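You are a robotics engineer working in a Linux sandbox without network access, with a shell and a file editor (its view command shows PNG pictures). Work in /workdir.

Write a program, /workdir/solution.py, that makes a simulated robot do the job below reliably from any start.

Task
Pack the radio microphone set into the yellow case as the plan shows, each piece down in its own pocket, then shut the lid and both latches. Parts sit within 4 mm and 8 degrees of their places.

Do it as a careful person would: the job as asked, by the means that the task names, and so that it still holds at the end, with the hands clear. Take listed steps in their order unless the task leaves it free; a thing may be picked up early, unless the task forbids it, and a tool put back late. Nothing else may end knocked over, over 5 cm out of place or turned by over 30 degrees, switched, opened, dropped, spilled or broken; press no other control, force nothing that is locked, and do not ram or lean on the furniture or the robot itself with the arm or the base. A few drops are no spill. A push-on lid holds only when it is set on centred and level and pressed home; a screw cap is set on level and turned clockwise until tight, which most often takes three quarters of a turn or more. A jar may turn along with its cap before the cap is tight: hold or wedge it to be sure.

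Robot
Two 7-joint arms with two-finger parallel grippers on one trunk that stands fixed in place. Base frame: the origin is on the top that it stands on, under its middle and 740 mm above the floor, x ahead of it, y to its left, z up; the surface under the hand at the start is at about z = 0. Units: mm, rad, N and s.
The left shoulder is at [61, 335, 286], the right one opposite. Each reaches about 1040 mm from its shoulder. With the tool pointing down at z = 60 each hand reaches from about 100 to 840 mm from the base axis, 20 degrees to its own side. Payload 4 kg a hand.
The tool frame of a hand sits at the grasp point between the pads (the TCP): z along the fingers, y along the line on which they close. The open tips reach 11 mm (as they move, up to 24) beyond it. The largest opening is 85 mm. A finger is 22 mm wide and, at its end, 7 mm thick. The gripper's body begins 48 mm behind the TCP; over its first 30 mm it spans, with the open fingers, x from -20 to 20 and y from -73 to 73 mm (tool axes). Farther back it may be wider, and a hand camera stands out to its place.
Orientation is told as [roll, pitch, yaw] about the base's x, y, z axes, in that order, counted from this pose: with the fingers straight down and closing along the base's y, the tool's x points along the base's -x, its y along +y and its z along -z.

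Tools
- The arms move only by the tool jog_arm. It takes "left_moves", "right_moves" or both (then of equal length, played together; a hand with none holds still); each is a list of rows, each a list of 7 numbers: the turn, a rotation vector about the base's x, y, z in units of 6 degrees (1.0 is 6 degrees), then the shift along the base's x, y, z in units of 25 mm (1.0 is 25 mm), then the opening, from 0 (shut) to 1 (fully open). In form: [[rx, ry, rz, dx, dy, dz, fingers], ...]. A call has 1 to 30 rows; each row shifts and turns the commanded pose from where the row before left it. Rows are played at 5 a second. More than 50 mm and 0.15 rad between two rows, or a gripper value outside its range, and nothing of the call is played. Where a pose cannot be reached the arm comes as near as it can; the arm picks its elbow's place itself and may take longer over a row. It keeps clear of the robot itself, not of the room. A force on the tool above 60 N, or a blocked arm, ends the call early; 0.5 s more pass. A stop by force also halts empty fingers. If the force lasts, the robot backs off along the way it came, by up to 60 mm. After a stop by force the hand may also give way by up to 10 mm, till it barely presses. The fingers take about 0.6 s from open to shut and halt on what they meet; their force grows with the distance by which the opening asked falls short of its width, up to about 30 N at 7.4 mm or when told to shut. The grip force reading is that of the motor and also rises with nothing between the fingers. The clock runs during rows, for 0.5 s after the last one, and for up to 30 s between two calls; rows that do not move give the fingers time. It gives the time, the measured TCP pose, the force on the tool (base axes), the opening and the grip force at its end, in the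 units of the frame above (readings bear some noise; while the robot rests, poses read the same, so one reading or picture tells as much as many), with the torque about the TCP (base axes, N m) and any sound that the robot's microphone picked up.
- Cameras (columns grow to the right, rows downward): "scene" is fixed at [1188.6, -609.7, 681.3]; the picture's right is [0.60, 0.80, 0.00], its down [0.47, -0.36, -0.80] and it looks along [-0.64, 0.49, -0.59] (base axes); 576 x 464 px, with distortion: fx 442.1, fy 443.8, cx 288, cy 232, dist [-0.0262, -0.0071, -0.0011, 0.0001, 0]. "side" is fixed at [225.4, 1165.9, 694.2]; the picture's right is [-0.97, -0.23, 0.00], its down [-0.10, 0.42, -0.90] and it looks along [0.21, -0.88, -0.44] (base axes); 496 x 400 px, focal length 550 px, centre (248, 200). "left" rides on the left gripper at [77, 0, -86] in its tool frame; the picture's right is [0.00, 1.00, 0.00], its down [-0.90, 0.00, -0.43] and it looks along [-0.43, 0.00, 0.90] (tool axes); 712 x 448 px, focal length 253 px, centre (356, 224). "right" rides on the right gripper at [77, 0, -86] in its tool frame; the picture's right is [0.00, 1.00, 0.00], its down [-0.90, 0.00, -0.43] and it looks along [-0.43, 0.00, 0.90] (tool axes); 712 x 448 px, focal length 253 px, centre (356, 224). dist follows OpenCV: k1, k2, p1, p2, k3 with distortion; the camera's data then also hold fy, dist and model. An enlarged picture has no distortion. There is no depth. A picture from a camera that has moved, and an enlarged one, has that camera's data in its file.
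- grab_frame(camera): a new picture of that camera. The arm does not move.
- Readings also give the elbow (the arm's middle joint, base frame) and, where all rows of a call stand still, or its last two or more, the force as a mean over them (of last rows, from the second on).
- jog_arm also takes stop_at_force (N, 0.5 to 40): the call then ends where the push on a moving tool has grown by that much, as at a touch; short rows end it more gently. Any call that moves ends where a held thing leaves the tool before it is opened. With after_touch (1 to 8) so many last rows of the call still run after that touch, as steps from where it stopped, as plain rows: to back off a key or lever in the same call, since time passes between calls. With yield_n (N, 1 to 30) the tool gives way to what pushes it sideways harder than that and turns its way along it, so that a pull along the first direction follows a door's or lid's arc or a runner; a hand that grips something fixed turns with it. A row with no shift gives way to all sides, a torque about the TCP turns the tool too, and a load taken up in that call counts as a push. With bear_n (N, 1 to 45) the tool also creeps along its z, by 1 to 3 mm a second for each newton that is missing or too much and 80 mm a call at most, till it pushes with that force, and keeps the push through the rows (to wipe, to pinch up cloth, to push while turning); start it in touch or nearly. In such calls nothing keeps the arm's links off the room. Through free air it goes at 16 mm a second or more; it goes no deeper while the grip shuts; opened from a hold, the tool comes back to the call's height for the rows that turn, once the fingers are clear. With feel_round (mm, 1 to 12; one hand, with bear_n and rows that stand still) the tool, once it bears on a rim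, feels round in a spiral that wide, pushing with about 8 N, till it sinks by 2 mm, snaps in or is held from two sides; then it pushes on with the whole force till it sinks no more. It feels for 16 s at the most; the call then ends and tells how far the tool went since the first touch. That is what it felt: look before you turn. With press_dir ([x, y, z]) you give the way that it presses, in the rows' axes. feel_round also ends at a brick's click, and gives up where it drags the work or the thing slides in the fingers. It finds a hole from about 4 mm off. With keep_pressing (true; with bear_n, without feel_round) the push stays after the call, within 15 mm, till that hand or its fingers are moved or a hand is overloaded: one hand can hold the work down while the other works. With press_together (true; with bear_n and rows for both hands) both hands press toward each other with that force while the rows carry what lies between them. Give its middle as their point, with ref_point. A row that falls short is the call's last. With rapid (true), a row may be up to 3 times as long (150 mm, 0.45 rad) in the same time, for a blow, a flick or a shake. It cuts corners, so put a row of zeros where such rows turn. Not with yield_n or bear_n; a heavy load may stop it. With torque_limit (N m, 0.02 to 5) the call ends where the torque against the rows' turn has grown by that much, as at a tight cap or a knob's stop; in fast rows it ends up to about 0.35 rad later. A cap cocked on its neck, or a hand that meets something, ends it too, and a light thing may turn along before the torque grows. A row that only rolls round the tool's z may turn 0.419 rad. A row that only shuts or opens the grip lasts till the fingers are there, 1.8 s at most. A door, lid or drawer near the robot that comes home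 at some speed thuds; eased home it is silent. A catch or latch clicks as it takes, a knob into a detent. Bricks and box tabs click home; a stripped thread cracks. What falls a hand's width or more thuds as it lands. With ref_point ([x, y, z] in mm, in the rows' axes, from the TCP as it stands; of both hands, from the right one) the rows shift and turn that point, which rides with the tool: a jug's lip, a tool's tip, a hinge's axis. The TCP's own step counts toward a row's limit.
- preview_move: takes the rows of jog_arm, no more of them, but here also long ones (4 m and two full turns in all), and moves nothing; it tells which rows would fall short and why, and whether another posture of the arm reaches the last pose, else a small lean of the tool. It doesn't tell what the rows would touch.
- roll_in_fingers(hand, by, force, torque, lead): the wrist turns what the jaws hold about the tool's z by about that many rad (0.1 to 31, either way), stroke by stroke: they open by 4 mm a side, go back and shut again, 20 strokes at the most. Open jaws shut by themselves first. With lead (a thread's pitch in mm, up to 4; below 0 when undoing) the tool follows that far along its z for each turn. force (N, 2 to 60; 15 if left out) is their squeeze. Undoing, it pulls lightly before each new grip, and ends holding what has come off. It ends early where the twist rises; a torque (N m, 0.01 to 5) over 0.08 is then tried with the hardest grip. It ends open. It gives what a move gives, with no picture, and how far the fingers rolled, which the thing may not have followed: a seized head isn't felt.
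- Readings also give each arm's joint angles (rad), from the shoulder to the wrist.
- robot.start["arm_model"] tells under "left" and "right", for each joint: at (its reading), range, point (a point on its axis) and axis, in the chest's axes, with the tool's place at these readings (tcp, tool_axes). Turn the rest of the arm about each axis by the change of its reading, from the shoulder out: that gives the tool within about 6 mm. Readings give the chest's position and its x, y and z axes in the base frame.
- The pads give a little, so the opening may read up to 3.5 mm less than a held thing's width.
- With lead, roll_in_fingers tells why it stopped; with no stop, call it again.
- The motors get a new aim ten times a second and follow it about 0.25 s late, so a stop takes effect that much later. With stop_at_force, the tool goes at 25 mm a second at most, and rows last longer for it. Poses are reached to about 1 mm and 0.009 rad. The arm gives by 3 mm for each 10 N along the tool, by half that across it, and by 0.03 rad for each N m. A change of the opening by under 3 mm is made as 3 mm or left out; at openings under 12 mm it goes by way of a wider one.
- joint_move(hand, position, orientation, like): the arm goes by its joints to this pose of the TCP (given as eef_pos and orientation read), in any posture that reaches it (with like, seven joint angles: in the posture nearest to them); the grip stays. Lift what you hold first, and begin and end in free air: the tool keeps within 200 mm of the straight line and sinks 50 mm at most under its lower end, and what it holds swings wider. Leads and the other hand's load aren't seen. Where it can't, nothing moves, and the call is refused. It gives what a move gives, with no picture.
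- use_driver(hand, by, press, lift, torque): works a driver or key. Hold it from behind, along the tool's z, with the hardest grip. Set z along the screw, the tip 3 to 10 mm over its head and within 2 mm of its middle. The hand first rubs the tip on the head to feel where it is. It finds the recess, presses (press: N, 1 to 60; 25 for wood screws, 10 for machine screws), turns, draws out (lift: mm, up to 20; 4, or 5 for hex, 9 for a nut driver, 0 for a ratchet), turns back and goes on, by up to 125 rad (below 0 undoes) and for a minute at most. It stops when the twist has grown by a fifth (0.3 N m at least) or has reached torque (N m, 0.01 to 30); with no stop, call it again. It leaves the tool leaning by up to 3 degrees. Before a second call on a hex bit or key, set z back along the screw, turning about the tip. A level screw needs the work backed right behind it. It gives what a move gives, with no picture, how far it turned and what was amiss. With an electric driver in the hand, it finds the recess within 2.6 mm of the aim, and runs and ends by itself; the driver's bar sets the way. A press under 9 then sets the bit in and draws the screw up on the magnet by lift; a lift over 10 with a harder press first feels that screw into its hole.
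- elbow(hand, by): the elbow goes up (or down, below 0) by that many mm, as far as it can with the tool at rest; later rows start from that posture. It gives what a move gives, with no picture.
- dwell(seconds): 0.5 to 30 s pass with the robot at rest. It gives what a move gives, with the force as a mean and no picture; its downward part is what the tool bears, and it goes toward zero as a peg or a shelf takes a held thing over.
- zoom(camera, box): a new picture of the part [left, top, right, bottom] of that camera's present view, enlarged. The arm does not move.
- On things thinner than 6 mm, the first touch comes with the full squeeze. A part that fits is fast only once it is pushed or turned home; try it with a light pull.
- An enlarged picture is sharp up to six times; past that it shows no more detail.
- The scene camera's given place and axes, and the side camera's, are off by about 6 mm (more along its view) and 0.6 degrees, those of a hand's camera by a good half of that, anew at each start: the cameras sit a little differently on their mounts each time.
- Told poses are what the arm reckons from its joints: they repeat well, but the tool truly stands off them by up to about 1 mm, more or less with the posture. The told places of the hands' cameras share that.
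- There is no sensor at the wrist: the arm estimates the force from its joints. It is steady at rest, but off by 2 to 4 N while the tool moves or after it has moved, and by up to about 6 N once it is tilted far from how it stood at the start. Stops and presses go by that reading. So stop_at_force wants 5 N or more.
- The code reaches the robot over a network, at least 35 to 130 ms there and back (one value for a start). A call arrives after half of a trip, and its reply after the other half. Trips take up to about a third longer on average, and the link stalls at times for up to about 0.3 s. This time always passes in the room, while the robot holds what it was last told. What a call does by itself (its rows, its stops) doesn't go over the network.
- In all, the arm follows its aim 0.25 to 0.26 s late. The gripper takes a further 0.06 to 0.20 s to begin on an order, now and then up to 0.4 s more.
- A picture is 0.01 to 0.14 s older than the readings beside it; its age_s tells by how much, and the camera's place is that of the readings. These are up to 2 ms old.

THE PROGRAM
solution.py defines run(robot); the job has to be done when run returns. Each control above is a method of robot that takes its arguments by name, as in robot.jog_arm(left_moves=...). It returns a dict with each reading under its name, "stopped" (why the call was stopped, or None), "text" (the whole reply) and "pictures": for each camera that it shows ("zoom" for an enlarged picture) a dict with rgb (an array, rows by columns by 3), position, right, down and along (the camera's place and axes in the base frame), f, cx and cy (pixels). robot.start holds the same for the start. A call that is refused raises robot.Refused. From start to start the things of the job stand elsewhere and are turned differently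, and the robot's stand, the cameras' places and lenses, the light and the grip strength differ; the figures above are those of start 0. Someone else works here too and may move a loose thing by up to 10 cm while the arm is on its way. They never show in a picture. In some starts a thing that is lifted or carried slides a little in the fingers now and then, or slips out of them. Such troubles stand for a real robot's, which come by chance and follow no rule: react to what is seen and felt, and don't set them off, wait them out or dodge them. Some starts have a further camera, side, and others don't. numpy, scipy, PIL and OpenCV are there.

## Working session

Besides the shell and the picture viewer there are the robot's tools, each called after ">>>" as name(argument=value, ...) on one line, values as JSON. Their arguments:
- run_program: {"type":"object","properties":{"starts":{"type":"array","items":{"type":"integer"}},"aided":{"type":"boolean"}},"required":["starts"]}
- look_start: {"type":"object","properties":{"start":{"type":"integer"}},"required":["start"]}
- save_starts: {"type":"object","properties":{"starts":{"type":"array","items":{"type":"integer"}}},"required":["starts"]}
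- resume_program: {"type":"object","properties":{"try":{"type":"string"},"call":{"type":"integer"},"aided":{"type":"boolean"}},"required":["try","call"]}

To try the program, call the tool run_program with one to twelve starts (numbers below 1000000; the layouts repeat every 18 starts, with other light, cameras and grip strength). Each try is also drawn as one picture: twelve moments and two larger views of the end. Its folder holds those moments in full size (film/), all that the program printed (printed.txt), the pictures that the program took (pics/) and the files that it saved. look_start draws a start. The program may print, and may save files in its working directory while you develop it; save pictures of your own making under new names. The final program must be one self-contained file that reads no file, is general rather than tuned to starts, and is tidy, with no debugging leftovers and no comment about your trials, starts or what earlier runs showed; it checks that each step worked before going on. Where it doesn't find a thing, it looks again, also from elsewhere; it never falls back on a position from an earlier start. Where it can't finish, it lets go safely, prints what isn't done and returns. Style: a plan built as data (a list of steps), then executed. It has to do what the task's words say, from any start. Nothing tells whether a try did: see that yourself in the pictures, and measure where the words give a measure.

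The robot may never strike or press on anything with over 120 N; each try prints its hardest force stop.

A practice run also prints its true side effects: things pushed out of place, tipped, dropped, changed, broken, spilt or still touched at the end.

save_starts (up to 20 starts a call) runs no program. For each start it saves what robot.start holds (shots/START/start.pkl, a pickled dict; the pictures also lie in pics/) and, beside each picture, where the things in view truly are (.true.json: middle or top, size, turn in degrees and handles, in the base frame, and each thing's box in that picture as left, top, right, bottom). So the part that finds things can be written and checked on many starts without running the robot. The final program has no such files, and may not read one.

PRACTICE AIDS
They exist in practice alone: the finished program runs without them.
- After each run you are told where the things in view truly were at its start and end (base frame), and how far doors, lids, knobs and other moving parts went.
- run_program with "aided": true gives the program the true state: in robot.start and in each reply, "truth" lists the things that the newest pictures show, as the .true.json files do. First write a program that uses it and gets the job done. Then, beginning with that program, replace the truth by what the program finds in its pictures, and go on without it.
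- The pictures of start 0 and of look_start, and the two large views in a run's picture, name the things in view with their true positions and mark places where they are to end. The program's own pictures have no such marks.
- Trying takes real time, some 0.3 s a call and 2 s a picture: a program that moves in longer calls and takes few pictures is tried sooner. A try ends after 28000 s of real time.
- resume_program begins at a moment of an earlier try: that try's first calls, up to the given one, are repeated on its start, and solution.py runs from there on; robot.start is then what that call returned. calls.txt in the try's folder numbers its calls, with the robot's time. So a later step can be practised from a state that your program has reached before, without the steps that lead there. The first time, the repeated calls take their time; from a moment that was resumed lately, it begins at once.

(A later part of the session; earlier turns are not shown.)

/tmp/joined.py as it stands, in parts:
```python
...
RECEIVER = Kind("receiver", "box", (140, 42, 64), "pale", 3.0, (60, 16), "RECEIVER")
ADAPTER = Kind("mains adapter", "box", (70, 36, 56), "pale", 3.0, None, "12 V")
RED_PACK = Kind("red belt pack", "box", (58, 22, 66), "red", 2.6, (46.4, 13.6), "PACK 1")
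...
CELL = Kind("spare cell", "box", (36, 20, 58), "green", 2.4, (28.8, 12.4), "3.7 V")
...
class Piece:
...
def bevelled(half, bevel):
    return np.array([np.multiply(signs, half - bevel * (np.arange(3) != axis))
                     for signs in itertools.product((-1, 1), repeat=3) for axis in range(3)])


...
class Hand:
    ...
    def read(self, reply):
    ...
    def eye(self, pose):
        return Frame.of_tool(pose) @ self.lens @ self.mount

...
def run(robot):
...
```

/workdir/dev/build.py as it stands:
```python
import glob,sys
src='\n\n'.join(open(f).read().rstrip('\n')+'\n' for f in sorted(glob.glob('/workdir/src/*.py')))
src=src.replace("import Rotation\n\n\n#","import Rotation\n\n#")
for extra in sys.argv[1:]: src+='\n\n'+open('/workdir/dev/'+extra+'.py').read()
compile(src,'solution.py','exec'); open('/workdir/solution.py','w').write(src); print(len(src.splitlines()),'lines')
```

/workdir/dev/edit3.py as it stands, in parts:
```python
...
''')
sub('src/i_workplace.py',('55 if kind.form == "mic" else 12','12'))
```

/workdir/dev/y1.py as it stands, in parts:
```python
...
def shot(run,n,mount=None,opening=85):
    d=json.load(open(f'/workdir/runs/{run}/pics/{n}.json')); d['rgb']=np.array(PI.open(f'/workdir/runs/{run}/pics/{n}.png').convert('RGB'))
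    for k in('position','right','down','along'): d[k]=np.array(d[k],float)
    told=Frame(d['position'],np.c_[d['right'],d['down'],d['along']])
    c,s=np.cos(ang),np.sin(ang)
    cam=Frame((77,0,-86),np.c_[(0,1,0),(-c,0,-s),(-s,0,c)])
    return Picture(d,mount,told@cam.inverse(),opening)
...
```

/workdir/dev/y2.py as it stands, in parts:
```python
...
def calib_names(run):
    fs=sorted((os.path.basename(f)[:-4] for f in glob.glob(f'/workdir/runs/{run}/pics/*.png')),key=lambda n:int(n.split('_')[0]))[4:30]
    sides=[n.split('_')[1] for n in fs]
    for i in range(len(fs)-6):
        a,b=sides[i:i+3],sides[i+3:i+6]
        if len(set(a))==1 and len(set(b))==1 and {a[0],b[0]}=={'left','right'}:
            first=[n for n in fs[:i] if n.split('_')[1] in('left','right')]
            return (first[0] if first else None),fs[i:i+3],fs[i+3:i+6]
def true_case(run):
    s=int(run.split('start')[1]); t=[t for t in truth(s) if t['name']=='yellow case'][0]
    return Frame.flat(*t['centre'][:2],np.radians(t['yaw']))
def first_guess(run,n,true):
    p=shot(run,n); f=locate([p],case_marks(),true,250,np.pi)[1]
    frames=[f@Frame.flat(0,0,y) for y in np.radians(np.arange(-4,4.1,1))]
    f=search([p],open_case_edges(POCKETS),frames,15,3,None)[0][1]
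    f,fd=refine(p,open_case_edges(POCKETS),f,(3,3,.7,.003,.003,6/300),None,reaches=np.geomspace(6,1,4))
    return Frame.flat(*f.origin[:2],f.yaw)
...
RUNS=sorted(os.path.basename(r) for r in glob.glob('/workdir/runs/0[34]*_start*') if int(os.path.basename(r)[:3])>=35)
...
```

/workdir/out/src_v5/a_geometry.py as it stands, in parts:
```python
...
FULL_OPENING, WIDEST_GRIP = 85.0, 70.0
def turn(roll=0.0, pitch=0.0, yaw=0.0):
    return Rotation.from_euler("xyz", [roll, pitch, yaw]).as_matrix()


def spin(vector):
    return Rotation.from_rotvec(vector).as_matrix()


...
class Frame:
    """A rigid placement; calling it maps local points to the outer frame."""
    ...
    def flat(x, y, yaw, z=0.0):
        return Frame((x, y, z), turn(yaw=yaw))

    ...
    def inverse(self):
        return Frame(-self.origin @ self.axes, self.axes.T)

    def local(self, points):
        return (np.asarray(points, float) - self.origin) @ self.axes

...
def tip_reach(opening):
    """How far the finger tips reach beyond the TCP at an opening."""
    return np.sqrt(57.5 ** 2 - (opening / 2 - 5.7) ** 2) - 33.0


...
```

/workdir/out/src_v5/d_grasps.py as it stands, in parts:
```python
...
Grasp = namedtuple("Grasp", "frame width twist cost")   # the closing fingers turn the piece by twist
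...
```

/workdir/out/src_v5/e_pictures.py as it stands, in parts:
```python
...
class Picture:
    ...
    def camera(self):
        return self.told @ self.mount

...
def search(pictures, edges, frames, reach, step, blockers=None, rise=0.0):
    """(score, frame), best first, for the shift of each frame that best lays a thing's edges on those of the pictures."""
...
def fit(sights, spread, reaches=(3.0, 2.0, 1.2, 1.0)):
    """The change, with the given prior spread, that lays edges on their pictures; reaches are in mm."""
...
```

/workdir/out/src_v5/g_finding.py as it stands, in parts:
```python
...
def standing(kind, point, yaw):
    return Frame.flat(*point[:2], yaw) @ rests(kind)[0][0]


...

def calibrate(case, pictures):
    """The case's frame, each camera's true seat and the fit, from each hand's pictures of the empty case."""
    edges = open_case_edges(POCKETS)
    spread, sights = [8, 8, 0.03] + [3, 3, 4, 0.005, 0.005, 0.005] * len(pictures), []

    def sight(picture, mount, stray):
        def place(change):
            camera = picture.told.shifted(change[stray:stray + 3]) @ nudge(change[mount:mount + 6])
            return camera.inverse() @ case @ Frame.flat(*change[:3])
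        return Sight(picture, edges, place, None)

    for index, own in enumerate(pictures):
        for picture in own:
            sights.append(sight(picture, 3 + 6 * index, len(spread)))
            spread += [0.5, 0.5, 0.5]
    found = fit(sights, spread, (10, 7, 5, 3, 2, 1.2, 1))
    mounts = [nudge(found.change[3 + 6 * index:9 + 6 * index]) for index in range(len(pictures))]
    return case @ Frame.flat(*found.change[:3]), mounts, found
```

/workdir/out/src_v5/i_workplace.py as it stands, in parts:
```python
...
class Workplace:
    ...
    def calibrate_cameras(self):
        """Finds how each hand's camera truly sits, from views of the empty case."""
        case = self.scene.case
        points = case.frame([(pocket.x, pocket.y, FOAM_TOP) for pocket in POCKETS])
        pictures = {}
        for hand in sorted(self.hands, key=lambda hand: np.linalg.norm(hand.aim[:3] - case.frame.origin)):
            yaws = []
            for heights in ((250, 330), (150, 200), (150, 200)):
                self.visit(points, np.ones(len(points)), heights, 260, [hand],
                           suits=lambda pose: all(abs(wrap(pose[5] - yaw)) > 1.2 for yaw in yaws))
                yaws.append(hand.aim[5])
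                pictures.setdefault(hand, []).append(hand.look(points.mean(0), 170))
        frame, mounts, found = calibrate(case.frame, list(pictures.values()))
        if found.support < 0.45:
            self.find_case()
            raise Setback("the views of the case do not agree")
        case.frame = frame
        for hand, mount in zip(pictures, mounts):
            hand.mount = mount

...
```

View /tmp/m.png

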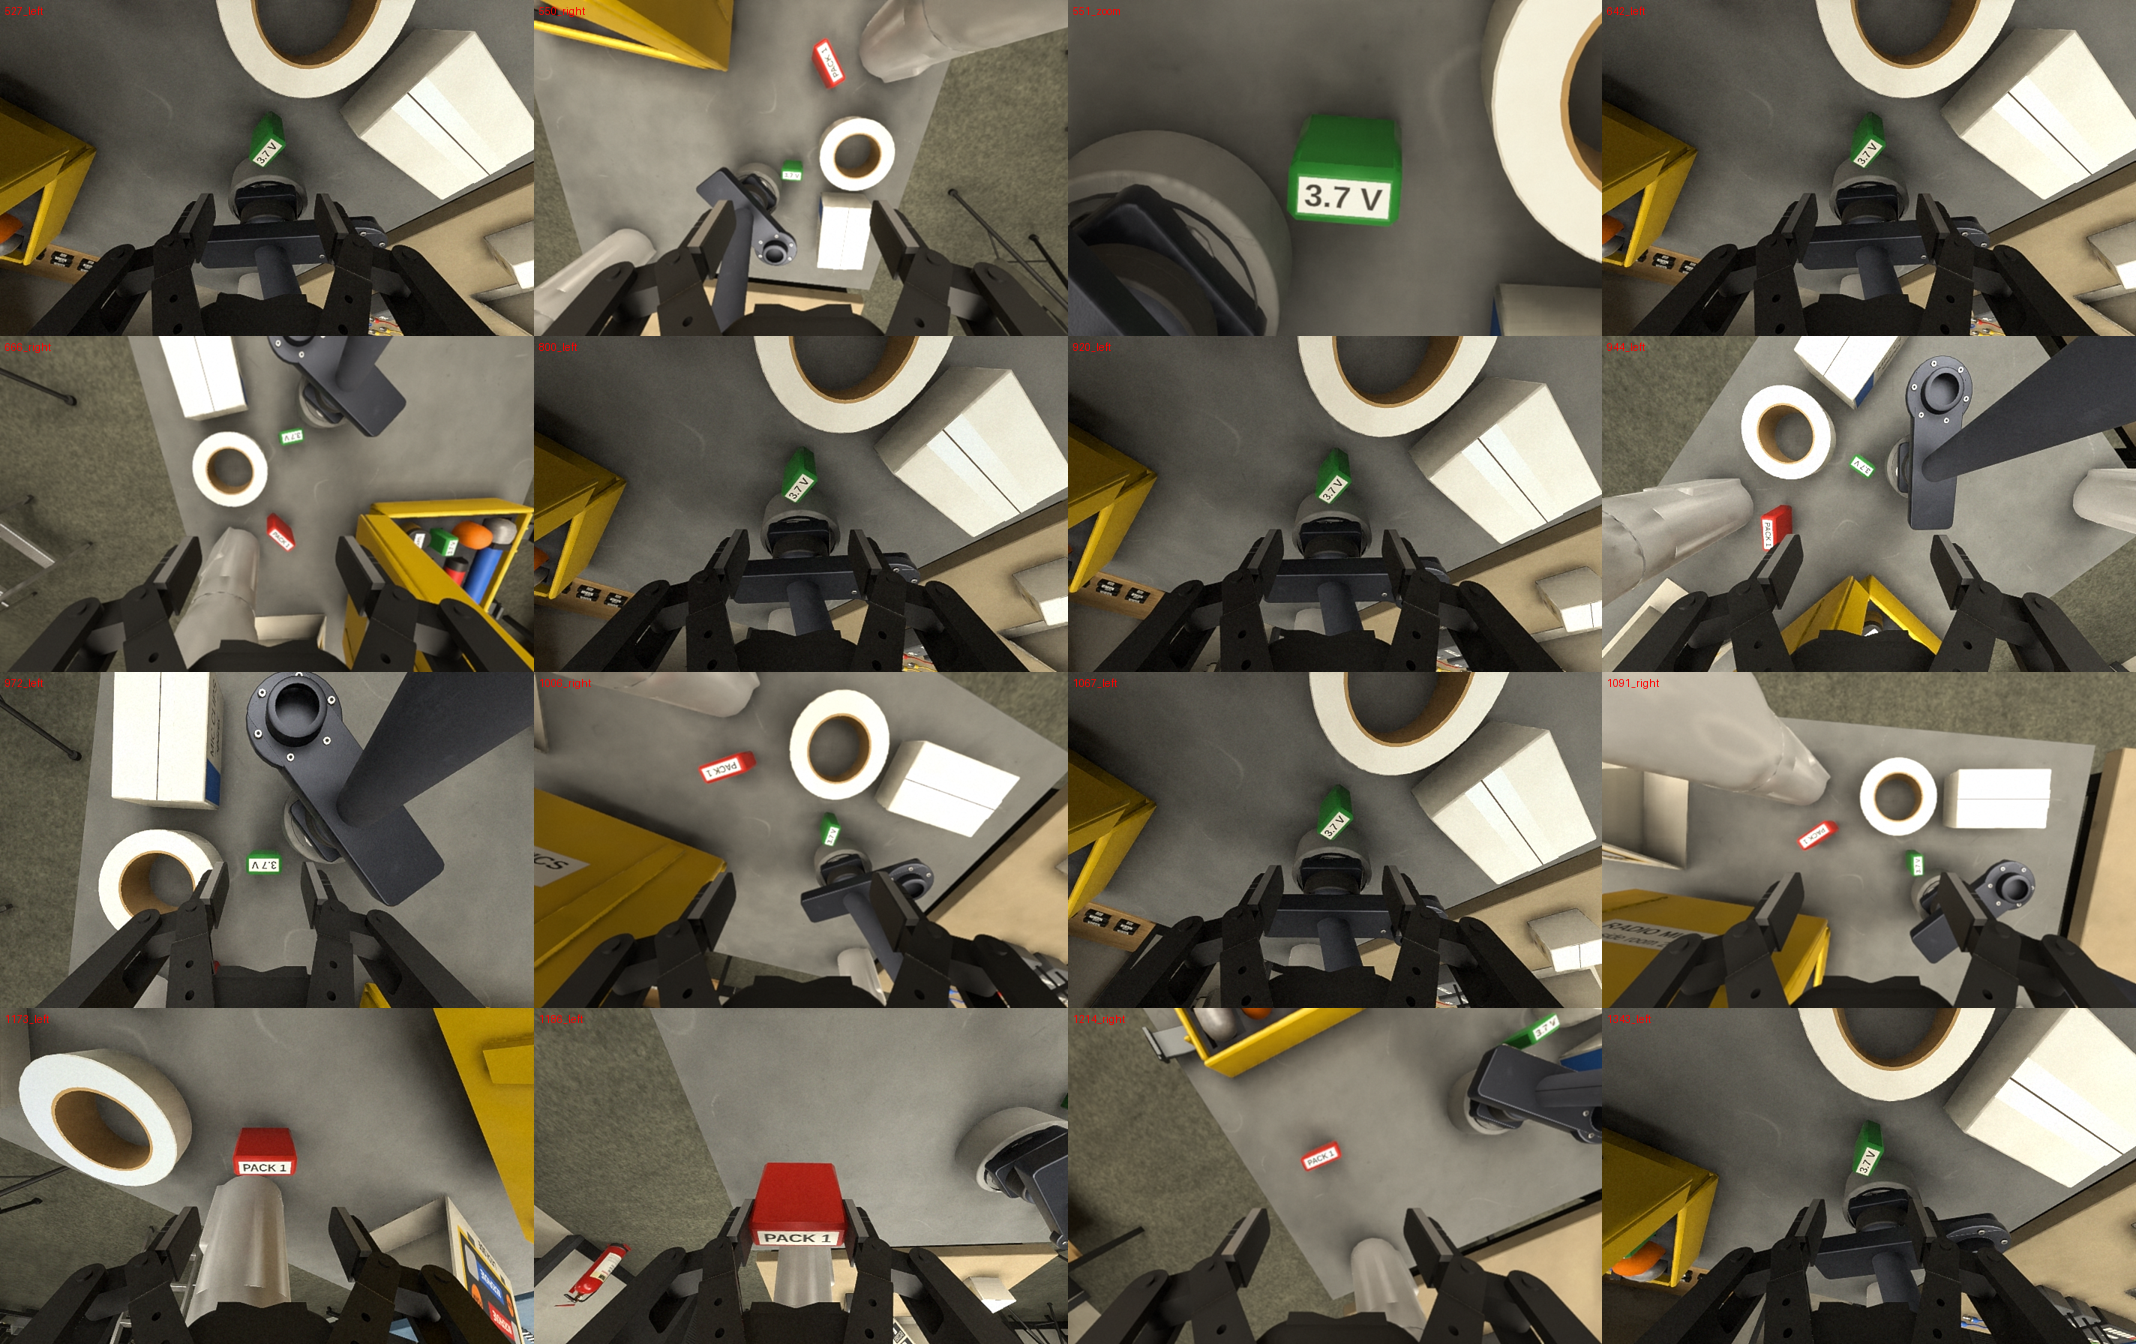

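```bash
cd /workdir && cat src/d_grasps.py; sed -n 60,153p src/h_hand.py; for r in runs/0*_start*; do s=${r##*start}; if [ $((s%18)) = 7 ]; then echo "== $r"; head -c 900 $r/printed.txt; fi; done
```

```text
# ---------------------------------------------------------------- choosing how to take and place a piece

HOVER = 75.0            # how far above its grasp the hand looks at a piece, and how far it lifts it
CARRY_BOTTOM = 104.0    # the height of a carried piece's underside over the case
LET_GO = 8.0            # how much wider than the piece the fingers open where they set it down
TILTS = np.radians([0, 12, -12, 24, -24, 35, -35, 45, -45])

Grasp = namedtuple("Grasp", "frame width twist cost")   # the closing fingers turn the piece by twist
Target = namedtuple("Target", "frame floor cost")       # the finger tips have to stay above floor
Transfer = namedtuple("Transfer", "hand piece grasp target opening rise")


def grasp_at(centre, heading, tilt, width, below):
    """The tool frame whose pads straddle a point and reach that far below it."""
    axes = turn(pitch=tilt, yaw=heading) @ DOWN
    beyond = (below - 11 * abs(np.sin(tilt))) / np.cos(tilt)
    return Frame(centre - axes[:, 2] * (tip_reach(width) - beyond), axes)


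def fallen_grasps(piece):
    """The ways to take a piece however it lies, in its own frame."""
    kind, up = piece.kind, piece.frame.axes[2]
    size = np.array([2 * MIC_RADIUS - 1] * 3 if kind.form == "mic" else kind.size, float)
    if kind.form == "box":
        sides = [(across, width) for across, width in zip(np.eye(3), size) if width <= WIDEST_GRIP]
    else:
        axis = np.eye(3)[0 if kind.form == "mic" else 2]
        level = unit(np.cross(axis, up + 1e-6))
        sides = [(spin(angle * axis) @ level, size[1]) for angle in np.radians(range(0, 180, 30))]
        sides = [side for side in sides if abs(side[0] @ up) < 0.3] + [(axis, size[2])] * (kind.form == "round")
    found = []
    for (side, width), sign, tilt, short in itertools.product(sides, (1, -1), TILTS, (-6, 2, 10)):
        if abs(side @ up) < 0.72:
            across = sign * side
            along = spin(tilt * across) @ unit(across * (up @ across) - up)
            axes = np.c_[np.cross(across, along), across, along]
            depth = max(short, np.abs(along) @ size / 2 - 42 + short)
            for aside in (0, 12, -12) if piece.turns > 2 else (0,):
                tip = (15.0 * (kind.form == "mic"), 0, 0) + axes @ (aside, 0, -depth)
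                cost = (tilt / 0.6) ** 2 + 3 * abs(side @ up) + short / 3 + abs(aside) / 6 + 2 + 5 * (kind is WINDSHIELD and width > size[1])
                found.append(Grasp(Frame(tip - along * tip_reach(width), axes), width, 0.0, cost))
    return found


def grasps(piece, awkward):
    """The ways to take a piece from above, in its own frame; awkward ones turn it on the table first."""
    if piece.turns:
        return fallen_grasps(piece)
    kind = piece.kind
    length, width, height = kind.size
    twists, rolls = (0,), (0,)
    if kind.form == "mic":
        centre, below, rolls = (15, 0, 0), 6, MIC_ROLLS
        sides = [(heading, 2 * MIC_RADIUS - 1, 0) for heading in (0, 180)]
    elif kind.form == "round":
        centre, below = (0, 0, height / 2 - (23 if kind is WINDSHIELD else 12)), 11
        sides = [(heading, width, 0) for heading in range(0, 360, 30)]
    else:
        centre, below, sides = (0, 0, height / 2 - 13), 13, [(0, width, 0), (180, width, 0)]
        sides += [(90, length, 2.5), (270, length, 2.5)] if length <= WIDEST_GRIP else []
        twists = (20, -20, 35, -35) if awkward else (0,)
    found = []
    for (heading, span, cost), tilt, twist, roll in itertools.product(sides, TILTS, twists, rolls):
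        if not (twist and span > width):
            frame = grasp_at(np.array(centre, float), np.radians(heading), tilt, span, below + 3 * abs(tilt) * (kind.form != "mic"))
            found.append(Grasp(Frame(axes=turn(roll)) @ frame, span, np.radians(twist), cost + (tilt / 0.3) ** 2 + abs(twist) / 8))
    return found


def seats(case, pocket, either_way):
    """The ways a piece fits its pocket: with its print reading as on the plan, or either way."""
    kind, place = pocket.kinds[0], case @ seat(pocket)
    if kind.form == "mic":
        return [Target(place @ Frame(axes=turn(roll)), FOAM_TOP + 1, 0.0) for roll in MIC_ROLLS]
    return [Target(place @ Frame.flat(0, 0, np.radians(angle)), FOAM_TOP + 1, 9.0 * bool(angle and kind.text))
            for angle in range(0, 360, 180 if kind.form == "box" else 90) if either_way or not (angle and kind.text)]


def taking(piece, grasp):
    """The tool's pose at which it takes a piece."""
    return (piece.frame @ Frame.flat(0, 0, grasp.twist) @ grasp.frame).tool_pose()


def putting(target, tool, width):
    """The tool's pose at which it lets a piece go; tool is its frame in the piece's."""
    frame = target.frame @ tool
    tips = frame(oblong(0, 0, tip_reach(width), 22, width + 14))
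    return shifted(frame.tool_pose(), UP * max(0, target.floor - tips[:, 2].min()))


def over(pose, kind, target):
    """The pose above a place at which a carried piece clears everything in the case."""
    return shifted(pose, UP * (CARRY_BOTTOM - target.frame.origin[2] + np.abs(target.frame.axes[2]) @ kind.size / 2))


def crowding(gap, least):
    return np.where(gap < least, np.inf, 12 / (np.abs(gap) + 1))


def stroke_costs(space, strokes, opening, least):
    """What straight strokes (from, to) cost in closeness and reach; infinite where there is no room."""
    share = np.array([0, 0.12, 0.3, 0.55, 1])[:, None]
    poses = np.concatenate([a + share * (b - a) for a, b in strokes])
    hand = space.gaps(poses, hand_spheres(opening)).reshape(len(strokes), -1).min(1)
    links, stretch = (part.reshape(len(strokes), -1) for part in space.arm_gaps(poses))
    strain = np.maximum(stretch.max(1) - 680, 0) / 20 + np.maximum(300 - stretch.min(1), 0) / 20
    return crowding(hand, least) + 4 * crowding(links.min(1), LINK_GAP + 2) + strain


def placings(space, kind, tool, width, targets, least=1.5):
    """(cost, target, pose) for each target at which a hand has room to set a piece down; tool is its frame in the piece's."""
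    def upright(target):
        _, across, along = (target.frame.axes @ tool.axes)[2]
        return abs(across) < 0.35 and along < -0.6

    targets = list(filter(upright, targets))
    if not targets:
        return []
    puts = [putting(target, tool, width) for target in targets]
    costs = stroke_costs(space, [(put, over(put, kind, target)) for put, target in zip(puts, targets)], width + LET_GO, least)
    falls = [put[2] - target.frame(tool.origin)[2] for put, target in zip(puts, targets)]
    return [(cost + target.cost + fall, target, put) for cost, target, put, fall in zip(costs, targets, puts, falls) if cost < np.inf and fall < 4]


def transfers(hand, solids, piece, targets, awkward=False):
    """(cost, transfer) for each way in which the hand has room to take the piece and to set it down."""
    arm, space = hand.arm, Space(hand.arm, solids)
    own, skin = Solids(piece.solids()), piece.skin()
    found = []
    for grasp in grasps(piece, awkward):
        take = taking(piece, grasp)
        if not space.arm.elbow_up(take[None])[3][0]:
            continue
        turned = (piece.frame @ Frame.flat(0, 0, grasp.twist))(skin[:, :3])
        rises = [UP] + ([unit(arm.wrist(take) - take[:3]) / np.cos(take[4])] if abs(take[4]) > 0.1 else [])
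        takes = []
        for rise, spare in itertools.product(rises, (28, 15)):
            span = (grasp.width + 22 * abs(np.sin(grasp.twist))) / np.cos(grasp.twist)
            opening = min(span + spare, FULL_OPENING)
            spheres = hand_spheres(opening)
            touch = own.clearance(Frame.of_tool(take)(spheres[:, :3]) + np.outer([0, 12, 25], rise)[:, None], spheres[:, 3])
            lifted = space.for_hand.clearance(turned + np.outer([12, 30, 50, HOVER], rise)[:, None], skin[:, 3])
            if touch.min() > 1 and (lifted.min() > 4 or rise is UP and not grasp.twist):
                cost = stroke_costs(space, [(take, shifted(take, HOVER * rise))], opening, 3 + 2.5 * piece.touches)[0]
                takes.append((cost + 20 / spare + (rise is not UP), opening, rise))
        takes = sorted((option for option in takes if option[0] < np.inf), key=lambda option: option[0])
        if not takes:
            continue
        for cost, target, put in placings(space, piece.kind, grasp.frame, grasp.width, targets):
            cost += grasp.cost + np.linalg.norm(take[:3] - arm.shoulder) / 250 + np.linalg.norm(take[:3] - put[:3]) / 100
            found.append((cost + takes[0][0], Transfer(hand, piece, grasp, target, *takes[0][1:])))
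    return found


def load_spheres(piece, held, opening):
    """The hand with a piece in it; held is the piece's frame in the tool's."""
    skin = piece.skin()
    return np.r_[hand_spheres(opening), np.c_[held(skin[:, :3]), skin[:, 3]]]


def rehearse(transfer, solids):
    """The poses that lead to the piece and those that follow, if the arm can go through them all from where it is."""
    hand, piece, grasp = transfer[:3]
    before, after = Space(hand.arm, solids + piece.solids()), Space(hand.arm, solids)
    lift = HOVER * transfer.rise
    way_in = before.route(hand.joints, hand.aim, shifted(taking(piece, grasp), lift), hand_spheres(transfer.opening))
    if way_in is None:
        return None
    hover = way_in.poses[-1]
    fetch = [hover, shifted(hover, -lift), hover]
    joints = after.trace(way_in.joints, fetch)
    if joints is None:
        return None
    put = putting(transfer.target, grasp.frame, grasp.width)
    carry = after.route(joints, hover, over(put, piece.kind, transfer.target),
                        load_spheres(piece, grasp.frame.inverse(), grasp.width), loaded=True)
    if carry is None:
        return None
    above = carry.poses[-1]
    leave = [above, np.r_[put[:3], above[3:]], above]
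    return None if after.trace(carry.joints, leave) is None else (way_in.poses, fetch[1:] + carry.poses + leave[1:])

    def moves(self, poses):
        """The rows that lead from the aim through poses."""
        path = np.r_[self.aim[None], poses]
        turns = Rotation.from_euler("xyz", path[:, 3:])
        rows = np.c_[(turns[1:] * turns[:-1].inv()).as_rotvec() / np.radians(6), np.diff(path[:, :3], axis=0) / 25,
                     np.full(len(poses), self.grip / FULL_OPENING)]
        return {f"{self.side}_moves": rows.tolist()}

    def can(self, poses):
        """Whether the robot itself sees no hindrance along legs through poses; True if the way is too long to ask about."""
        try:
            return "fall short" not in self.robot.preview_move(**self.moves(between([self.aim, *poses], 1000, 0.7)[1:]))["text"]
        except self.robot.Refused:
            return True

    def play(self, poses, **options):
        """Runs one row for each pose; False if the robot stopped on the way, or the arm leant on something."""
        for first in range(0, len(poses), MOST_ROWS):
            part = np.array(poses[first:first + MOST_ROWS])
            reply = self.robot.jog_arm(**self.moves(part), **options)
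            self.aim = part[-1]
            self.read(reply)
            if self.stopped:
                self.aim = self.pose
                return False
        return True

    def near(self, pose):
        """The pose with the yaw that lies nearest to the hand's."""
        return np.r_[pose[:5], self.aim[5] + wrap(pose[5] - self.aim[5])]

    def off(self, pose):
        """How far the tool stands from a pose, counting a turn as it shows 100 mm away."""
        return np.linalg.norm((self.pose - pose) * (1, 1, 1, 100, 100, 100))

    def rest(self):
        """Lets the arm come to rest."""
        self.read(self.robot.dwell(seconds=0.5))

    def go(self, *poses, stride=ROW_SHIFT):
        """Moves through free air along straight legs, and comes to rest."""
        legs = [eased(a, b, stride) for a, b in zip((self.aim, *poses), poses) if np.abs(b - a).max() > 1e-6]
        if legs and not self.play(np.concatenate(legs)):
            raise Setback(f"the {self.side} hand was stopped ({self.stopped})")
        self.rest()
        short, self.aim = self.off(self.aim), self.pose
        if short > 5:
            raise Setback(f"the {self.side} hand fell short")

    def back_off(self, pose):
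        """Moves away from what the hand touched; its aim may have sunk under the load, and the parting may stop it."""
        for _ in range(3):
            self.play(eased(self.aim, pose, 25))
            self.rest()
            self.aim = self.pose
            if self.off(pose) < 5:
                return
        raise Setback(f"the {self.side} hand cannot back off")

    def feel(self, pose, stride=5.0):
        """Moves slowly toward a pose till the hand touches something; gives how far short it ended."""
        if self.play(between([self.aim, pose], stride)[1:], stop_at_force=TOUCH):
            self.rest()
        return np.linalg.norm(self.pose[:3] - pose[:3])

    def bear(self, force, **options):
        """Pushes down on what the hand touches."""
        self.play([self.aim] * 5, bear_n=force, press_dir=[0, 0, -1], **options)
        self.aim = self.pose

    def fingers(self, opening):
        self.grip = float(np.clip(opening, 0, FULL_OPENING))
        self.play([self.aim])
        self.rest()

    def jump(self, pose):
        """Goes to a pose by the joints, into the posture with the elbow on top; False if it cannot."""
        like = self.arm.posture(pose)
        try:
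            reply = self.robot.joint_move(hand=self.side, position=pose[:3].tolist(), orientation=wrap(pose[3:]).tolist(),
                                          like=like.tolist())
        except self.robot.Refused:
            return False
        self.aim = pose
        self.read(reply)
        self.aim = self.pose
        return self.off(pose) < 10 and np.abs(self.joints - like).max() < 0.8

    def eye(self, pose):
        return Frame.of_tool(pose) @ self.lens @ self.mount

    def picture(self, shot):
        return Picture(shot, self.mount, self.tool, self.opening)
== runs/002_start7
== runs/018_start25
fill the adapter pocket if that is easy: the right hand was stopped: stopped in row 7 (right hand): the held thing left the tool; the commanded pose is now the measured one
set the mains adapter down: the mains adapter has slipped out of the fingers
fill the adapter pocket if that is easy: something on the table has moved
fill the adapter pocket if that is easy: something on the table has moved
fill the adapter pocket if that is easy: something on the table has moved
fill the inner cell pocket: the fingers touched something at the spare cell
fill the inner cell pocket: the left hand fell short
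fill the inner cell pocket: the left hand fell short
shut the lid: no hand gets to the lid
shut the lid: no hand gets to the lid
shut the lid: no hand gets to the lid
Not done: shut the lid, raise the left latch, raise the right latch, press the left latch home, press the right latch home, take the== runs/026_start115
fill the left windshield pocket if that is easy: the right hand was stopped (stopped in row 1 (right hand): the held thing left the tool; the commanded pose is now the measured one)
fill the inner cell pocket if that is easy: the fingers touched something at the spare cell
shut the lid: the case does not look shut
The set is packed, and the lid and both latches are shut.
== runs/032_start133
fill the tin pocket if that is easy: the fingers missed the lapel tin
fill the receiver pocket if that is easy: the right hand was stopped (stopped in row 6 (right hand): the held thing left the tool; the commanded pose is now the measured one)
free the right hand: the receiver has slipped out of the fingers
fill the inner cell pocket: the fingers touched something at the spare cell
fill the inner cell pocket: the fingers touched something at the spare cell
The set is packed, and the lid and both latches are shut.
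== runs/036_start151
fill the receiver pocket if that is easy: the receiver does not sit in the receiver pocket
fill the inner cell pocket: the fingers touched something at the spare cell
park a hand: the right hand has no clear way
park a hand: the right hand has no clear way
The set is packed, and the lid and both latches are shut.
== runs/039_start169
fill the receiver pocket if that is easy: the receiver does not sit in the receiver pocket
fill the inner cell pocket: the fingers touched something at the spare cell
park a hand: the right hand has no clear way
park a hand: the right hand has no clear way
park a hand: the right hand has no clear way
The set is packed, and the lid and both latches are shut.
== runs/040_start187
fill the inner cell pocket: the fingers missed the spare cell
fill the inner cell pocket: the fingers missed the spare cell
fill the inner cell pocket: the fingers missed the spare cell
fill the inner cell pocket: the fingers missed the spare cell
fill the inner cell pocket: the fingers touched something at the spare cell
fill the inner cell pocket: the fingers missed the spare cell
fill the outer belt pack pocket: the left hand fell short
The set is packed, and the lid and both latches are shut.head: cannot open 'runs/002_start7/printed.txt' for reading: No such file or directory
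```

```bash
cd /workdir && cat dev/watches.py; grep -H -i "twist" runs/0*/log.txt | grep -v -i "twist 0\b" | grep -v "twist -\?0" | cut -c1-260 | head -30; grep -n "^CELL\|^ADAPTER\|^RED_PACK\|WIDEST_GRIP =" src/*.py
```

```text
_watch(Workplace,'raise_hands',lambda r,s:[h.joints.round(1).tolist() for h in s.hands])
_watch(Workplace,'find_case',lambda r,s:_case(s.scene.case.frame))
_watch(Workplace,'calibrate_cameras',lambda r,s:_case(s.scene.case.frame)+str([(h.mount.origin.round(1).tolist(),np.degrees(Rotation.from_matrix(h.mount.axes).as_rotvec()).round(2).tolist()) for h in s.hands]))
_watch(_G,'calibrate',lambda r,*a:f'support {r[2].support:.2f} {r[2].count}')
_watch(Workplace,'read_plan',lambda r,s:f'{s.scene.board.origin.round()} {np.degrees(s.scene.board.yaw):.1f} '+str([(t['centre'],t['yaw']) for t in _D.truth if 'plan' in t['name']])+str(all(k is p.kinds[0] for p,k in s.wanted.items())))
_watch(Workplace,'visit',lambda r,s,*a,**k:f'{r[0].side} {r[0].aim[:3].round()} {np.degrees(r[0].aim[4:]).round()} share {r[1].mean():.2f}')
for _n in('survey','notice','identify','look_round','notice_fallen','review'): _watch(Workplace,_n,quiet=True)
_watch(_G,'match',lambda r,p,k,*a,**kw:f'  #{getattr(p,"index","")} {k.name} {r.score:.2f} {r.frame.origin.round() if r.frame else None} {_vs(k,r.frame)}' if _D.stack[-1]!='notice' else None)
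_watch(_G,'match_fallen',lambda r,p,k,near,*a:f'  FALLEN #{[q.index for q in p]} {k.name} near {near.round()} {r.score:.2f} shown {r.shown:.2f} {r.frame and r.frame.origin.round()} up {r.frame and r.frame.axes[2].round(2)} {_vs(k,r.frame)}')
_watch(Workplace,'inspect',lambda r,s,k,p:(lambda q:None if q.kind is not k or q.pocket else f'  FALLEN -> {q.kind.name} turns {q.turns} pocket {q.pocket and q.pocket.name} lean {np.degrees(np.arccos(min(1,q.frame.axes[2,2]))):.0f} {_vs(q.kind,q.frame)}')(s.scene.pieces[-1]))
def _inv(r,p,k,h):
    h=h.frame.inverse()
    d=r.frame@h.inverse()
    return f'  #{p.index} {k.name} {r.score:.2f} shown {r.shown:.2f} moved {(r.frame.origin-h.origin).round(1)} {np.degrees(Rotation.from_matrix(d.axes).as_rotvec()).round(1)} {_vs(k,p.tool@r.frame)} sq {max(h.squeeze if h.load else 0 for h in _D.job.hands)}'
_watch(_G,'see_held',_inv)
_watch(Mover,'choose',lambda r,*a,**k:r and f'{r[0].piece.kind.name} {r[0].hand.side} {r[1][-1][:3].round()} {np.degrees(r[1][-1][3:]).round()} w{r[0].grasp.width} twist {r[0].grasp.twist:.1f} tcost {r[0].target.cost:.0f} legs {len(r[1])}' or 'NONE')
for _n in('take','insert','put_away','watch_load','put_down'): _watch(Mover,_n,quiet=True)
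def _keep(r,*a,**k): _D.last=r
_watch(_G,'refine',_keep); _watch(_G,'settle',_keep)
_watch(Workplace,'see_case',lambda r,s,h,p,*a:f'  #{p.index} {r} {_D.last[1].support:.2f}/{_D.last[1].count} '+_case(s.scene.case.frame))
_watch(Workplace,'hunt_case')
_watch(Workplace,'swing_out')
_watch(Mover,'sits',lambda r,s,h,p,pc:f'  #{p.index} {r} {pc.kind.name} {_D.last.score:.2f} shown {_D.last.shown:.2f} {(s.scene.case.frame@pc.seat).local(_D.last.frame.origin).round(1)} seat-'+_vs(pc.kind,s.scene.case.frame@pc.seat))
_watch(Workplace,'track',lambda r,s,h,p,q:f'  #{p.index} {q.kind.name} {"GONE" if r is None else round(r,1)} {_D.last.score:.2f} shown {_D.last.shown:.2f} {_vs(q.kind,q.frame)}' if r is None or r>4 or np.linalg.norm(q.frame.origin[:2]-h.aim[:2])<45 else None)
_watch(Hand,'feel',lambda r,h,p,*a,**k:f'  short {r:.1f} {(h.pose-p)[:3].round(1)} F {h.force}')
_watch(Hand,'bear',lambda r,h,*a,**k:f'  BEAR {h.pose[:3].round(1)} F {h.force} {_D.text.split("first touch")[-1][:24] if "feel_round" in k else ""}')
_watch(Hand,'can',lambda r,h,p:None if r else f'  CANNOT {h.side} {_D.text[:250]}')
_watch(Hand,'fingers',lambda r,h,o:f'  {o:.0f} -> {h.opening} {_D.reply.get(h.side+"_gripper_force")}' if o<h.opening-1.5 or o<42 else None)
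for _n in('swing_lid','raise_latch','press_latch','recover','shut_latch'): _watch(Closer,_n)
_watch(Closer,'push_home',lambda r,s,h,t:f'latch {r} F {h.force} rise {h.pose[2]-t[2]:.1f} y {s.scene.case.frame.local(h.pose[:3])[1]:.1f}')
_watch(_G,'latch_angle',lambda r,p,c,x,e:f'#{p.index} {x} {r[0]:.2f} {np.degrees(r[1]):.0f}')
_watch(Workplace,'find_plan',lambda r,s:f'{s.scene.board.origin.round()} {np.degrees(s.scene.board.yaw):.1f}')
_watch(_G,'match_plan',lambda r,*a:f'  {r.score:.2f} {r.frame.origin.round()}')
_watch(Job,'check_pockets'); _watch(Job,'make_room',lambda r,*a:r)
_watch(Job,'restage',lambda r,s,p,*a,**k:f'stage {r} {p.kind.name}')
_watch(Mover,'set_down',lambda r,s,h,t:f'stage at {t.frame.origin.round()} up {t.frame.axes[2].round(1)}')
_watch(Job,'pack',quiet=True); _watch(Mover,'pat',lambda r,s,h,p:f'PAT {r} {p.kind.name}')
_watch(Closer,'see_shut_case',lambda r,s,*a:f'{_D.last[1].support:.2f} '+_case(s.scene.case.frame))
_watch(_G,'read_label',lambda r,*a:f'  {np.round(r,2)}' if _D.stack[-1]=='identify' else None)
src/a_geometry.py:5:FULL_OPENING, WIDEST_GRIP = 85.0, 70.0
src/b_things.py:16:ADAPTER = Kind("mains adapter", "box", (70, 36, 56), "pale", 3.0, None, "12 V")
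src/b_things.py:17:RED_PACK = Kind("red belt pack", "box", (58, 22, 66), "red", 2.6, (46.4, 13.6), "PACK 1")
src/b_things.py:19:CELL = Kind("spare cell", "box", (36, 20, 58), "green", 2.4, (28.8, 12.4), "3.7 V")
```

```bash
cd /workdir && grep -H -E "twist -?0\.[1-9]" runs/0*/log.txt | cut -c1-200 | head -30; for r in 036_start151 032_start133; do echo == $r; grep -n -E -A14 "twist -?0\.[1-9]" runs/$r/log.txt | grep -v CANNOT | cut -c1-200 | head -50; done
```

```text
runs/022_start50/log.txt:[404 618s] choose receiver right [ 827. -440.  137.] [  0.  24. 221.] w42 twist -0.3 tcost -5 legs 1 
runs/031_start122/log.txt:[436 694s] choose receiver right [ 827. -439.  137.] [  0.  24. 221.] w42 twist -0.3 tcost -5 legs 1 
runs/036_start158/log.txt:[452 774s] choose receiver right [ 825. -444.  137.] [  0.  24. 220.] w42 twist -0.3 tcost -5 legs 1 
== 036_start151
== 032_start133grep: runs/032_start133/log.txt: No such file or directory
```

```bash
cd /workdir && grep -n "def turn\|def flat\|def oblong\|def tip_reach" -A4 src/*.py | head -40; grep -n "\b22\b" src/*.py | cut -c1-170; grep -n "fit(" src/*.py
```

```text
src/a_geometry.py:8:def turn(roll=0.0, pitch=0.0, yaw=0.0):
src/a_geometry.py-9-    return Rotation.from_euler("xyz", [roll, pitch, yaw]).as_matrix()
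src/a_geometry.py-10-
src/a_geometry.py-11-
src/a_geometry.py-12-def spin(vector):
--
src/a_geometry.py:32:    def flat(x, y, yaw, z=0.0):
src/a_geometry.py-33-        return Frame((x, y, z), turn(yaw=yaw))
src/a_geometry.py-34-
src/a_geometry.py-35-    @staticmethod
src/a_geometry.py-36-    def of_tool(pose):
--
src/a_geometry.py:81:def oblong(x, y, z, length, width):
src/a_geometry.py-82-    return np.array([(x + sx * length / 2, y + sy * width / 2, z) for sx, sy in ((-1, -1), (1, -1), (1, 1), (-1, 1))])
src/a_geometry.py-83-
src/a_geometry.py-84-
src/a_geometry.py-85-def circle(x, y, z, radius, count=40):
--
src/a_geometry.py:147:def tip_reach(opening):
src/a_geometry.py-148-    """How far the finger tips reach beyond the TCP at an opening."""
src/a_geometry.py-149-    return np.sqrt(57.5 ** 2 - (opening / 2 - 5.7) ** 2) - 33.0
src/a_geometry.py-150-
src/a_geometry.py-151-
--
src/b_things.py:71:    def turns(self):
src/b_things.py-72-        """The quarter turns that stand it up; 3 if it lies on other things."""
src/b_things.py-73-        lean, height = np.arccos(np.clip(self.frame.axes[2, 2], -1, 1)), self.frame.origin[2]
src/b_things.py-74-        return next((turns for frame, turns in rests(self.kind)
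src/b_things.py-75-                     if abs(np.arccos(frame.axes[2, 2]) - lean) < 0.1 and abs(frame.origin[2] - height) < 4), 3)
src/a_geometry.py:173:        chain((0, -17, -82), (0, 17, -82), 22, 3),
src/b_things.py:17:RED_PACK = Kind("red belt pack", "box", (58, 22, 66), "red", 2.6, (46.4, 13.6), "PACK 1")
src/b_things.py:18:BLUE_PACK = Kind("blue belt pack", "box", (58, 22, 66), "blue", 2.6, (46.4, 13.6), "PACK 2")
src/b_things.py:35:    Pocket("outer cell pocket", (CELL,), 108.3, 22.0, 0.0),
src/b_things.py:36:    Pocket("inner cell pocket", (CELL,), 42.1, 22.0, 0.0),
src/b_things.py:37:    Pocket("outer belt pack pocket", (RED_PACK, BLUE_PACK), -112.2, 22.0, 0.0),
src/b_things.py:38:    Pocket("inner belt pack pocket", (BLUE_PACK, RED_PACK), -34.1, 22.0, 0.0),
src/b_things.py:103:    return Frame((x, -131, 22), turn(roll=angle))
src/b_things.py:122:               block("tab", lid, (-35, -278, 22), (35, -250, 30))]
src/c_arm.py:7:ROUTE_GAP, LINK_GAP = 22.0, 10.0
src/c_arm.py:111:                block("arm", tool, (-22, -76, -100), (22, 76, -20)),
src/d_grasps.py:87:    tips = frame(oblong(0, 0, tip_reach(width), 22, width + 14))
src/d_grasps.py:138:            span = (grasp.width + 22 * abs(np.sin(grasp.twist))) / np.cos(grasp.twist)
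src/e_pictures.py:4:STRONG_EDGE = {"light": 0.22, "tint": 0.3}      # the step across an edge that counts in full
src/f_outlines.py:165:    points = [(x * length / 2 - 22 * (pocket.kinds[0].form == "mic"), y * 0.8 * width / 2, 0) for x in (-0.7, 0, 0.7) for y in (-1, 1)]
src/j_packing.py:158:        low = shifted(above, UP * (top - hand.tool(oblong(0, 0, tip_reach(0), 22, 14))[:, 2].min()))
src/j_packing.py:171:        if hand.feel(shifted(put, -3 * UP)) > 22:
src/e_pictures.py:205:def fit(sights, spread, reaches=(3.0, 2.0, 1.2, 1.0)):
src/e_pictures.py:245:    found = fit([Sight(picture, edges, lambda change: local @ nudge(change), blockers)], np.maximum(spread, 1e-6), **options)
src/g_finding.py:57:    found = moved(fit([sight(picture) for picture in pictures], np.maximum(spread, 1e-6)).change)
src/g_finding.py:156:        change = fit([sight], (1.3, 0.8, 2.5, 0.008, 0.015, 0.008, 0.06)).change
src/g_finding.py:219:    found = fit(sights, spread, (10, 7, 5, 3, 2, 1.2, 1))
```

```bash
cd /workdir && python - <<'E'
def sub(f,a,b):
    s=open(f).read(); assert s.count(a)==1,(f,a,s.count(a)); open(f,'w').write(s.replace(a,b))
sub('src/e_pictures.py','''def fit(sights, spread, reaches=(3.0, 2.0, 1.2, 1.0)):
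    """The change, with the given prior spread, that lays edges on their pictures; reaches are in mm."""
    spread = np.array(spread, float)
    change, support, count = np.zeros(len(spread)), 0.0, 0
''','''def fit(sights, spread, reaches=(3.0, 2.0, 1.2, 1.0), guess=0.0):
    """The change, with the given prior spread, that lays edges on their pictures; reaches are in mm."""
    spread = np.array(spread, float)
    change, support, count = guess + np.zeros(len(spread)), 0.0, 0
''')
sub('src/g_finding.py','''    found = fit(sights, spread, (10, 7, 5, 3, 2, 1.2, 1))
''','''    found = fit(sights, spread, (7, 5, 3, 2, 1.2, 1), first_guess(sights, spread, case))
''')
sub('src/g_finding.py','''def calibrate(case, pictures):
''','''def first_guess(sights, spread, frame):
    """The change that best explains where a wide search finds a thing near a frame in each picture."""
    slopes, offsets = [np.eye(len(spread))], [np.zeros(len(spread))]
    for picture, edges, place, _ in sights:
        expected = picture.camera.local(frame.origin)
        slopes.append(np.array([place(step).origin - expected for step in np.diag(spread)]).T)
        offsets.append(picture.camera.local(search([picture], edges, [frame], 27, 3, rise=18)[0][1].origin) - expected)
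    return spread * np.linalg.lstsq(np.concatenate(slopes), np.concatenate(offsets), rcond=None)[0]


def calibrate(case, pictures):
''')
sub('src/i_workplace.py','''        if found.support < 0.45:
''','''        if found.support < 0.72 - 0.08 * self.unrest:
''')
sub('src/d_grasps.py','''            found.append(Grasp(Frame(axes=turn(roll)) @ frame, span, np.radians(twist), cost + (tilt / 0.3) ** 2 + abs(twist) / 8))
    return found
''','''            grasp = Grasp(Frame(axes=turn(roll)) @ frame, span, np.radians(twist), cost + (tilt / 0.3) ** 2 + abs(twist) / 8)
            found.append(cornerwise(kind, grasp) if twist else grasp)
    return found
''')
sub('src/d_grasps.py','''def grasps(piece, awkward):
''','''def cornerwise(kind, grasp):
    """The grasp that a twisting one comes to: a box whose corners both land on the pads is held by them and does not turn."""
    askew = Frame.flat(0, 0, grasp.twist)
    corners = askew.local(bevelled(np.array(kind.size) / 2, kind.bevel))
    aside, across, _ = corners[np.argmax(corners[:, 1])]
    return grasp if 2 * abs(aside) > PAD_WIDTH else Grasp(askew @ grasp.frame, 2 * across, 0.0, grasp.cost)


def grasps(piece, awkward):
''')
sub('src/d_grasps.py','tip_reach(width), 22, width + 14','tip_reach(width), PAD_WIDTH, width + 14')
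sub('src/d_grasps.py','grasp.width + 22 * abs','grasp.width + PAD_WIDTH * abs')
sub('src/j_packing.py','tip_reach(0), 22, 14','tip_reach(0), PAD_WIDTH, 14')
sub('src/a_geometry.py','FULL_OPENING, WIDEST_GRIP = 85.0, 70.0','FULL_OPENING, WIDEST_GRIP, PAD_WIDTH = 85.0, 70.0, 22.0')
E
cat > dev/y3.py <<'E'
from y2 import *
def one(run):
    names=calib_names(run)
    if not names or not names[0]: return f'{run} no names'
    true=true_case(run); rng=np.random.default_rng(int(run.split('start')[1]))
    P=[[shot(run,n) for n in ns] for ns in names[1:]]
    g=first_guess0(run,names[0],true); t=time.time()
    fr,m,fd=calibrate(g,P); out=f'{run} err {(fr.origin-true.origin)[:2].round(1)} sup {fd.support:.2f} {time.time()-t:.1f}s'
    for own,mm in zip(P,m):
        v=rng.normal(size=3); v*=12/np.linalg.norm(v); w=rng.normal(size=3)*0.006
        for p in own: p.told=p.told@Frame(mm.origin,mm.axes)@Frame(v,spin(w)).inverse(); p.cache.pop('open',0) if 0 else 0
    a=rng.uniform(0,7); g=Frame.flat(*(true.origin[:2]+13*np.array([np.cos(a),np.sin(a)])),true.yaw+rng.normal()*0.012)
    fr,m,fd=calibrate(g,P); out+=f' | stress err {(fr.origin-true.origin)[:2].round(1)} sup {fd.support:.2f}'
    return out
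if __name__=='__main__':
    from multiprocessing import Pool
    with Pool(2) as p:
        for r in p.imap(one,RUNS): print(r,flush=True)
E
sed -i 's/first_guess(/first_guess0(/' dev/y2.py
cd dev && python - <<'E'
from vis import *
for k in (CELL,RED_PACK,ADAPTER,RECEIVER):
    print(k.name,sorted({(round(g.width,1),round(float(np.degrees(g.twist)))) for g in grasps(Piece(k,standing(k,np.zeros(3),0)),True)}))
E
OMP_NUM_THREADS=1 timeout 560 python y3.py
```

```text
spare cell [(20, -20), (20, 20), (np.float64(34.3), 0)]
red belt pack [(22, -35), (22, -20), (22, 20), (22, 35)]
mains adapter [(36, -35), (36, -20), (36, 20), (36, 35)]
receiver [(42, -35), (42, -20), (42, 20), (42, 35)]
035_start140 no names
036_start144 err [-0.5 -1.4] sup 0.84 1.5s | stress err [-0.6 -1.4] sup 0.84
036_start146 err [-0.7  0. ] sup 0.82 1.5s | stress err [-0.9 -0. ] sup 0.82
036_start147 err [-0.6 -0.3] sup 0.84 1.5s | stress err [-0.6 -0.4] sup 0.84
036_start148 err [ 0.5 -0. ] sup 0.84 1.5s | stress err [ 0.5 -0.1] sup 0.84
036_start149 err [-0.4 -0.4] sup 0.83 1.5s | stress err [-0.5 -0.2] sup 0.82
036_start150 err [ 0.9 -0.4] sup 0.84 1.5s | stress err [ 0.9 -0.2] sup 0.83
036_start151 err [ 0.3 -0.1] sup 0.84 1.5s | stress err [ 0.4 -0.2] sup 0.84
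036_start152 err [ 0.2 -0.3] sup 0.85 1.5s | stress err [ 0.3 -0.3] sup 0.84
036_start154 err [-0.2 -0.1] sup 0.83 1.6s | stress err [-0.4 -0.1] sup 0.83
036_start157 err [-0.1 -0.4] sup 0.82 1.5s | stress err [ 0.  -0.4] sup 0.82
036_start158 err [ 0.6 -1. ] sup 0.82 1.6s | stress err [-0.4 -1.2] sup 0.82
036_start159 err [-0.   0.3] sup 0.85 1.6s | stress err [-0.1  0.3] sup 0.85
037_start152 no names
038_start149 err [-0.5 -0.3] sup 0.82 1.6s | stress err [-0.6 -0.2] sup 0.82
038_start150 err [ 0.9 -0.4] sup 0.84 1.6s | stress err [ 0.9 -0.2] sup 0.83
038_start152 err [ 0.2 -0.2] sup 0.85 1.5s | stress err [ 0.3 -0.2] sup 0.85
038_start154 err [-1.3 -1.1] sup 0.83 1.6s | stress err [-1.4 -1.1] sup 0.84
038_start160 err [-1.2  0.8] sup 0.83 1.6s | stress err [-1.3  0.7] sup 0.83
038_start161 err [ 0.4 -1.1] sup 0.83 1.5s | stress err [ 0.3 -1.1] sup 0.82
038_start162 err [-0.  -0.3] sup 0.84 1.5s | stress err [-0.1 -0.3] sup 0.84
038_start163 err [ 0.4 -1.4] sup 0.85 1.5s | stress err [ 0.6 -1.4] sup 0.86
038_start164 err [-1.6  0.2] sup 0.83 1.6s | stress err [-1.9  0.3] sup 0.83
038_start165 err [-0.5 -1.2] sup 0.82 1.6s | stress err [-0.6 -1.3] sup 0.82
038_start166 err [-0.   0.1] sup 0.85 1.6s | stress err [-0.   0.1] sup 0.84
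038_start167 err [ 0.3 -0.6] sup 0.83 1.6s | stress err [ 0.3 -0.6] sup 0.83
039_start168 err [1.  0.3] sup 0.83 1.7s | stress err [1.  0.3] sup 0.83
039_start169 err [-0.1  1.2] sup 0.82 1.6s | stress err [-0.1  1.1] sup 0.82
039_start170 err [-0.3 -0.4] sup 0.82 1.6s | stress err [-0.2 -0.2] sup 0.83
039_start171 err [0.3 0.4] sup 0.83 1.7s | stress err [0.3 0.3] sup 0.83
039_start172 err [0.4 0.3] sup 0.84 1.7s | stress err [0.3 0.3] sup 0.85
039_start173 err [ 1.4 -1. ] sup 0.83 1.6s | stress err [ 1.3 -1. ] sup 0.82
039_start174 err [0.5 0.7] sup 0.83 1.6s | stress err [0.5 0.7] sup 0.83
039_start175 err [ 0.4 -0.1] sup 0.82 1.5s | stress err [ 0.5 -0.2] sup 0.83
039_start176 err [0.6 0.4] sup 0.84 1.6s | stress err [0.3 0.4] sup 0.83
039_start177 err [-0.5  0.1] sup 0.83 1.6s | stress err [-0.5  0.2] sup 0.83
039_start178 err [0.1 0.8] sup 0.84 1.6s | stress err [0.2 0.7] sup 0.84
039_start179 err [-0.2  0.3] sup 0.79 1.5s | stress err [ 0.4 -0.2] sup 0.83
040_start180 err [-0.2 -0.9] sup 0.85 1.5s | stress err [-0.2 -0.9] sup 0.86
040_start181 err [-1.3 -0.7] sup 0.82 1.5s | stress err [-1.7 -0.9] sup 0.82
040_start182 err [-0.7 -0.8] sup 0.83 1.5s | stress err [-0.6 -0.8] sup 0.83
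040_start183 err [-0.  -0.6] sup 0.83 1.6s | stress err [-0.2 -0.4] sup 0.83
040_start184 err [1.  1.1] sup 0.84 1.6s | stress err [1.2 0.9] sup 0.83
040_start185 err [-0.3 -0.6] sup 0.82 1.5s | stress err [-0.4 -0.6] sup 0.81
040_start186 err [-0.7  1.3] sup 0.83 1.6s | stress err [-0.7  1.4] sup 0.83
040_start187 err [0.4 0.9] sup 0.81 1.5s | stress err [0.3 0.9] sup 0.81
040_start188 err [-0.1 -0.5] sup 0.85 1.6s | stress err [-0.2 -0.6] sup 0.85
040_start189 err [0.3 0.8] sup 0.82 1.6s | stress err [0.1 0.8] sup 0.82
040_start190 err [-0.1  0.4] sup 0.83 1.7s | stress err [0.  0.4] sup 0.84
040_start191 err [ 0.4 -0.5] sup 0.83 1.6s | stress err [ 0.3 -0.5] sup 0.83
```

```bash
cd /workdir && python dev/build.py debug
```

```text
2623 lines
```

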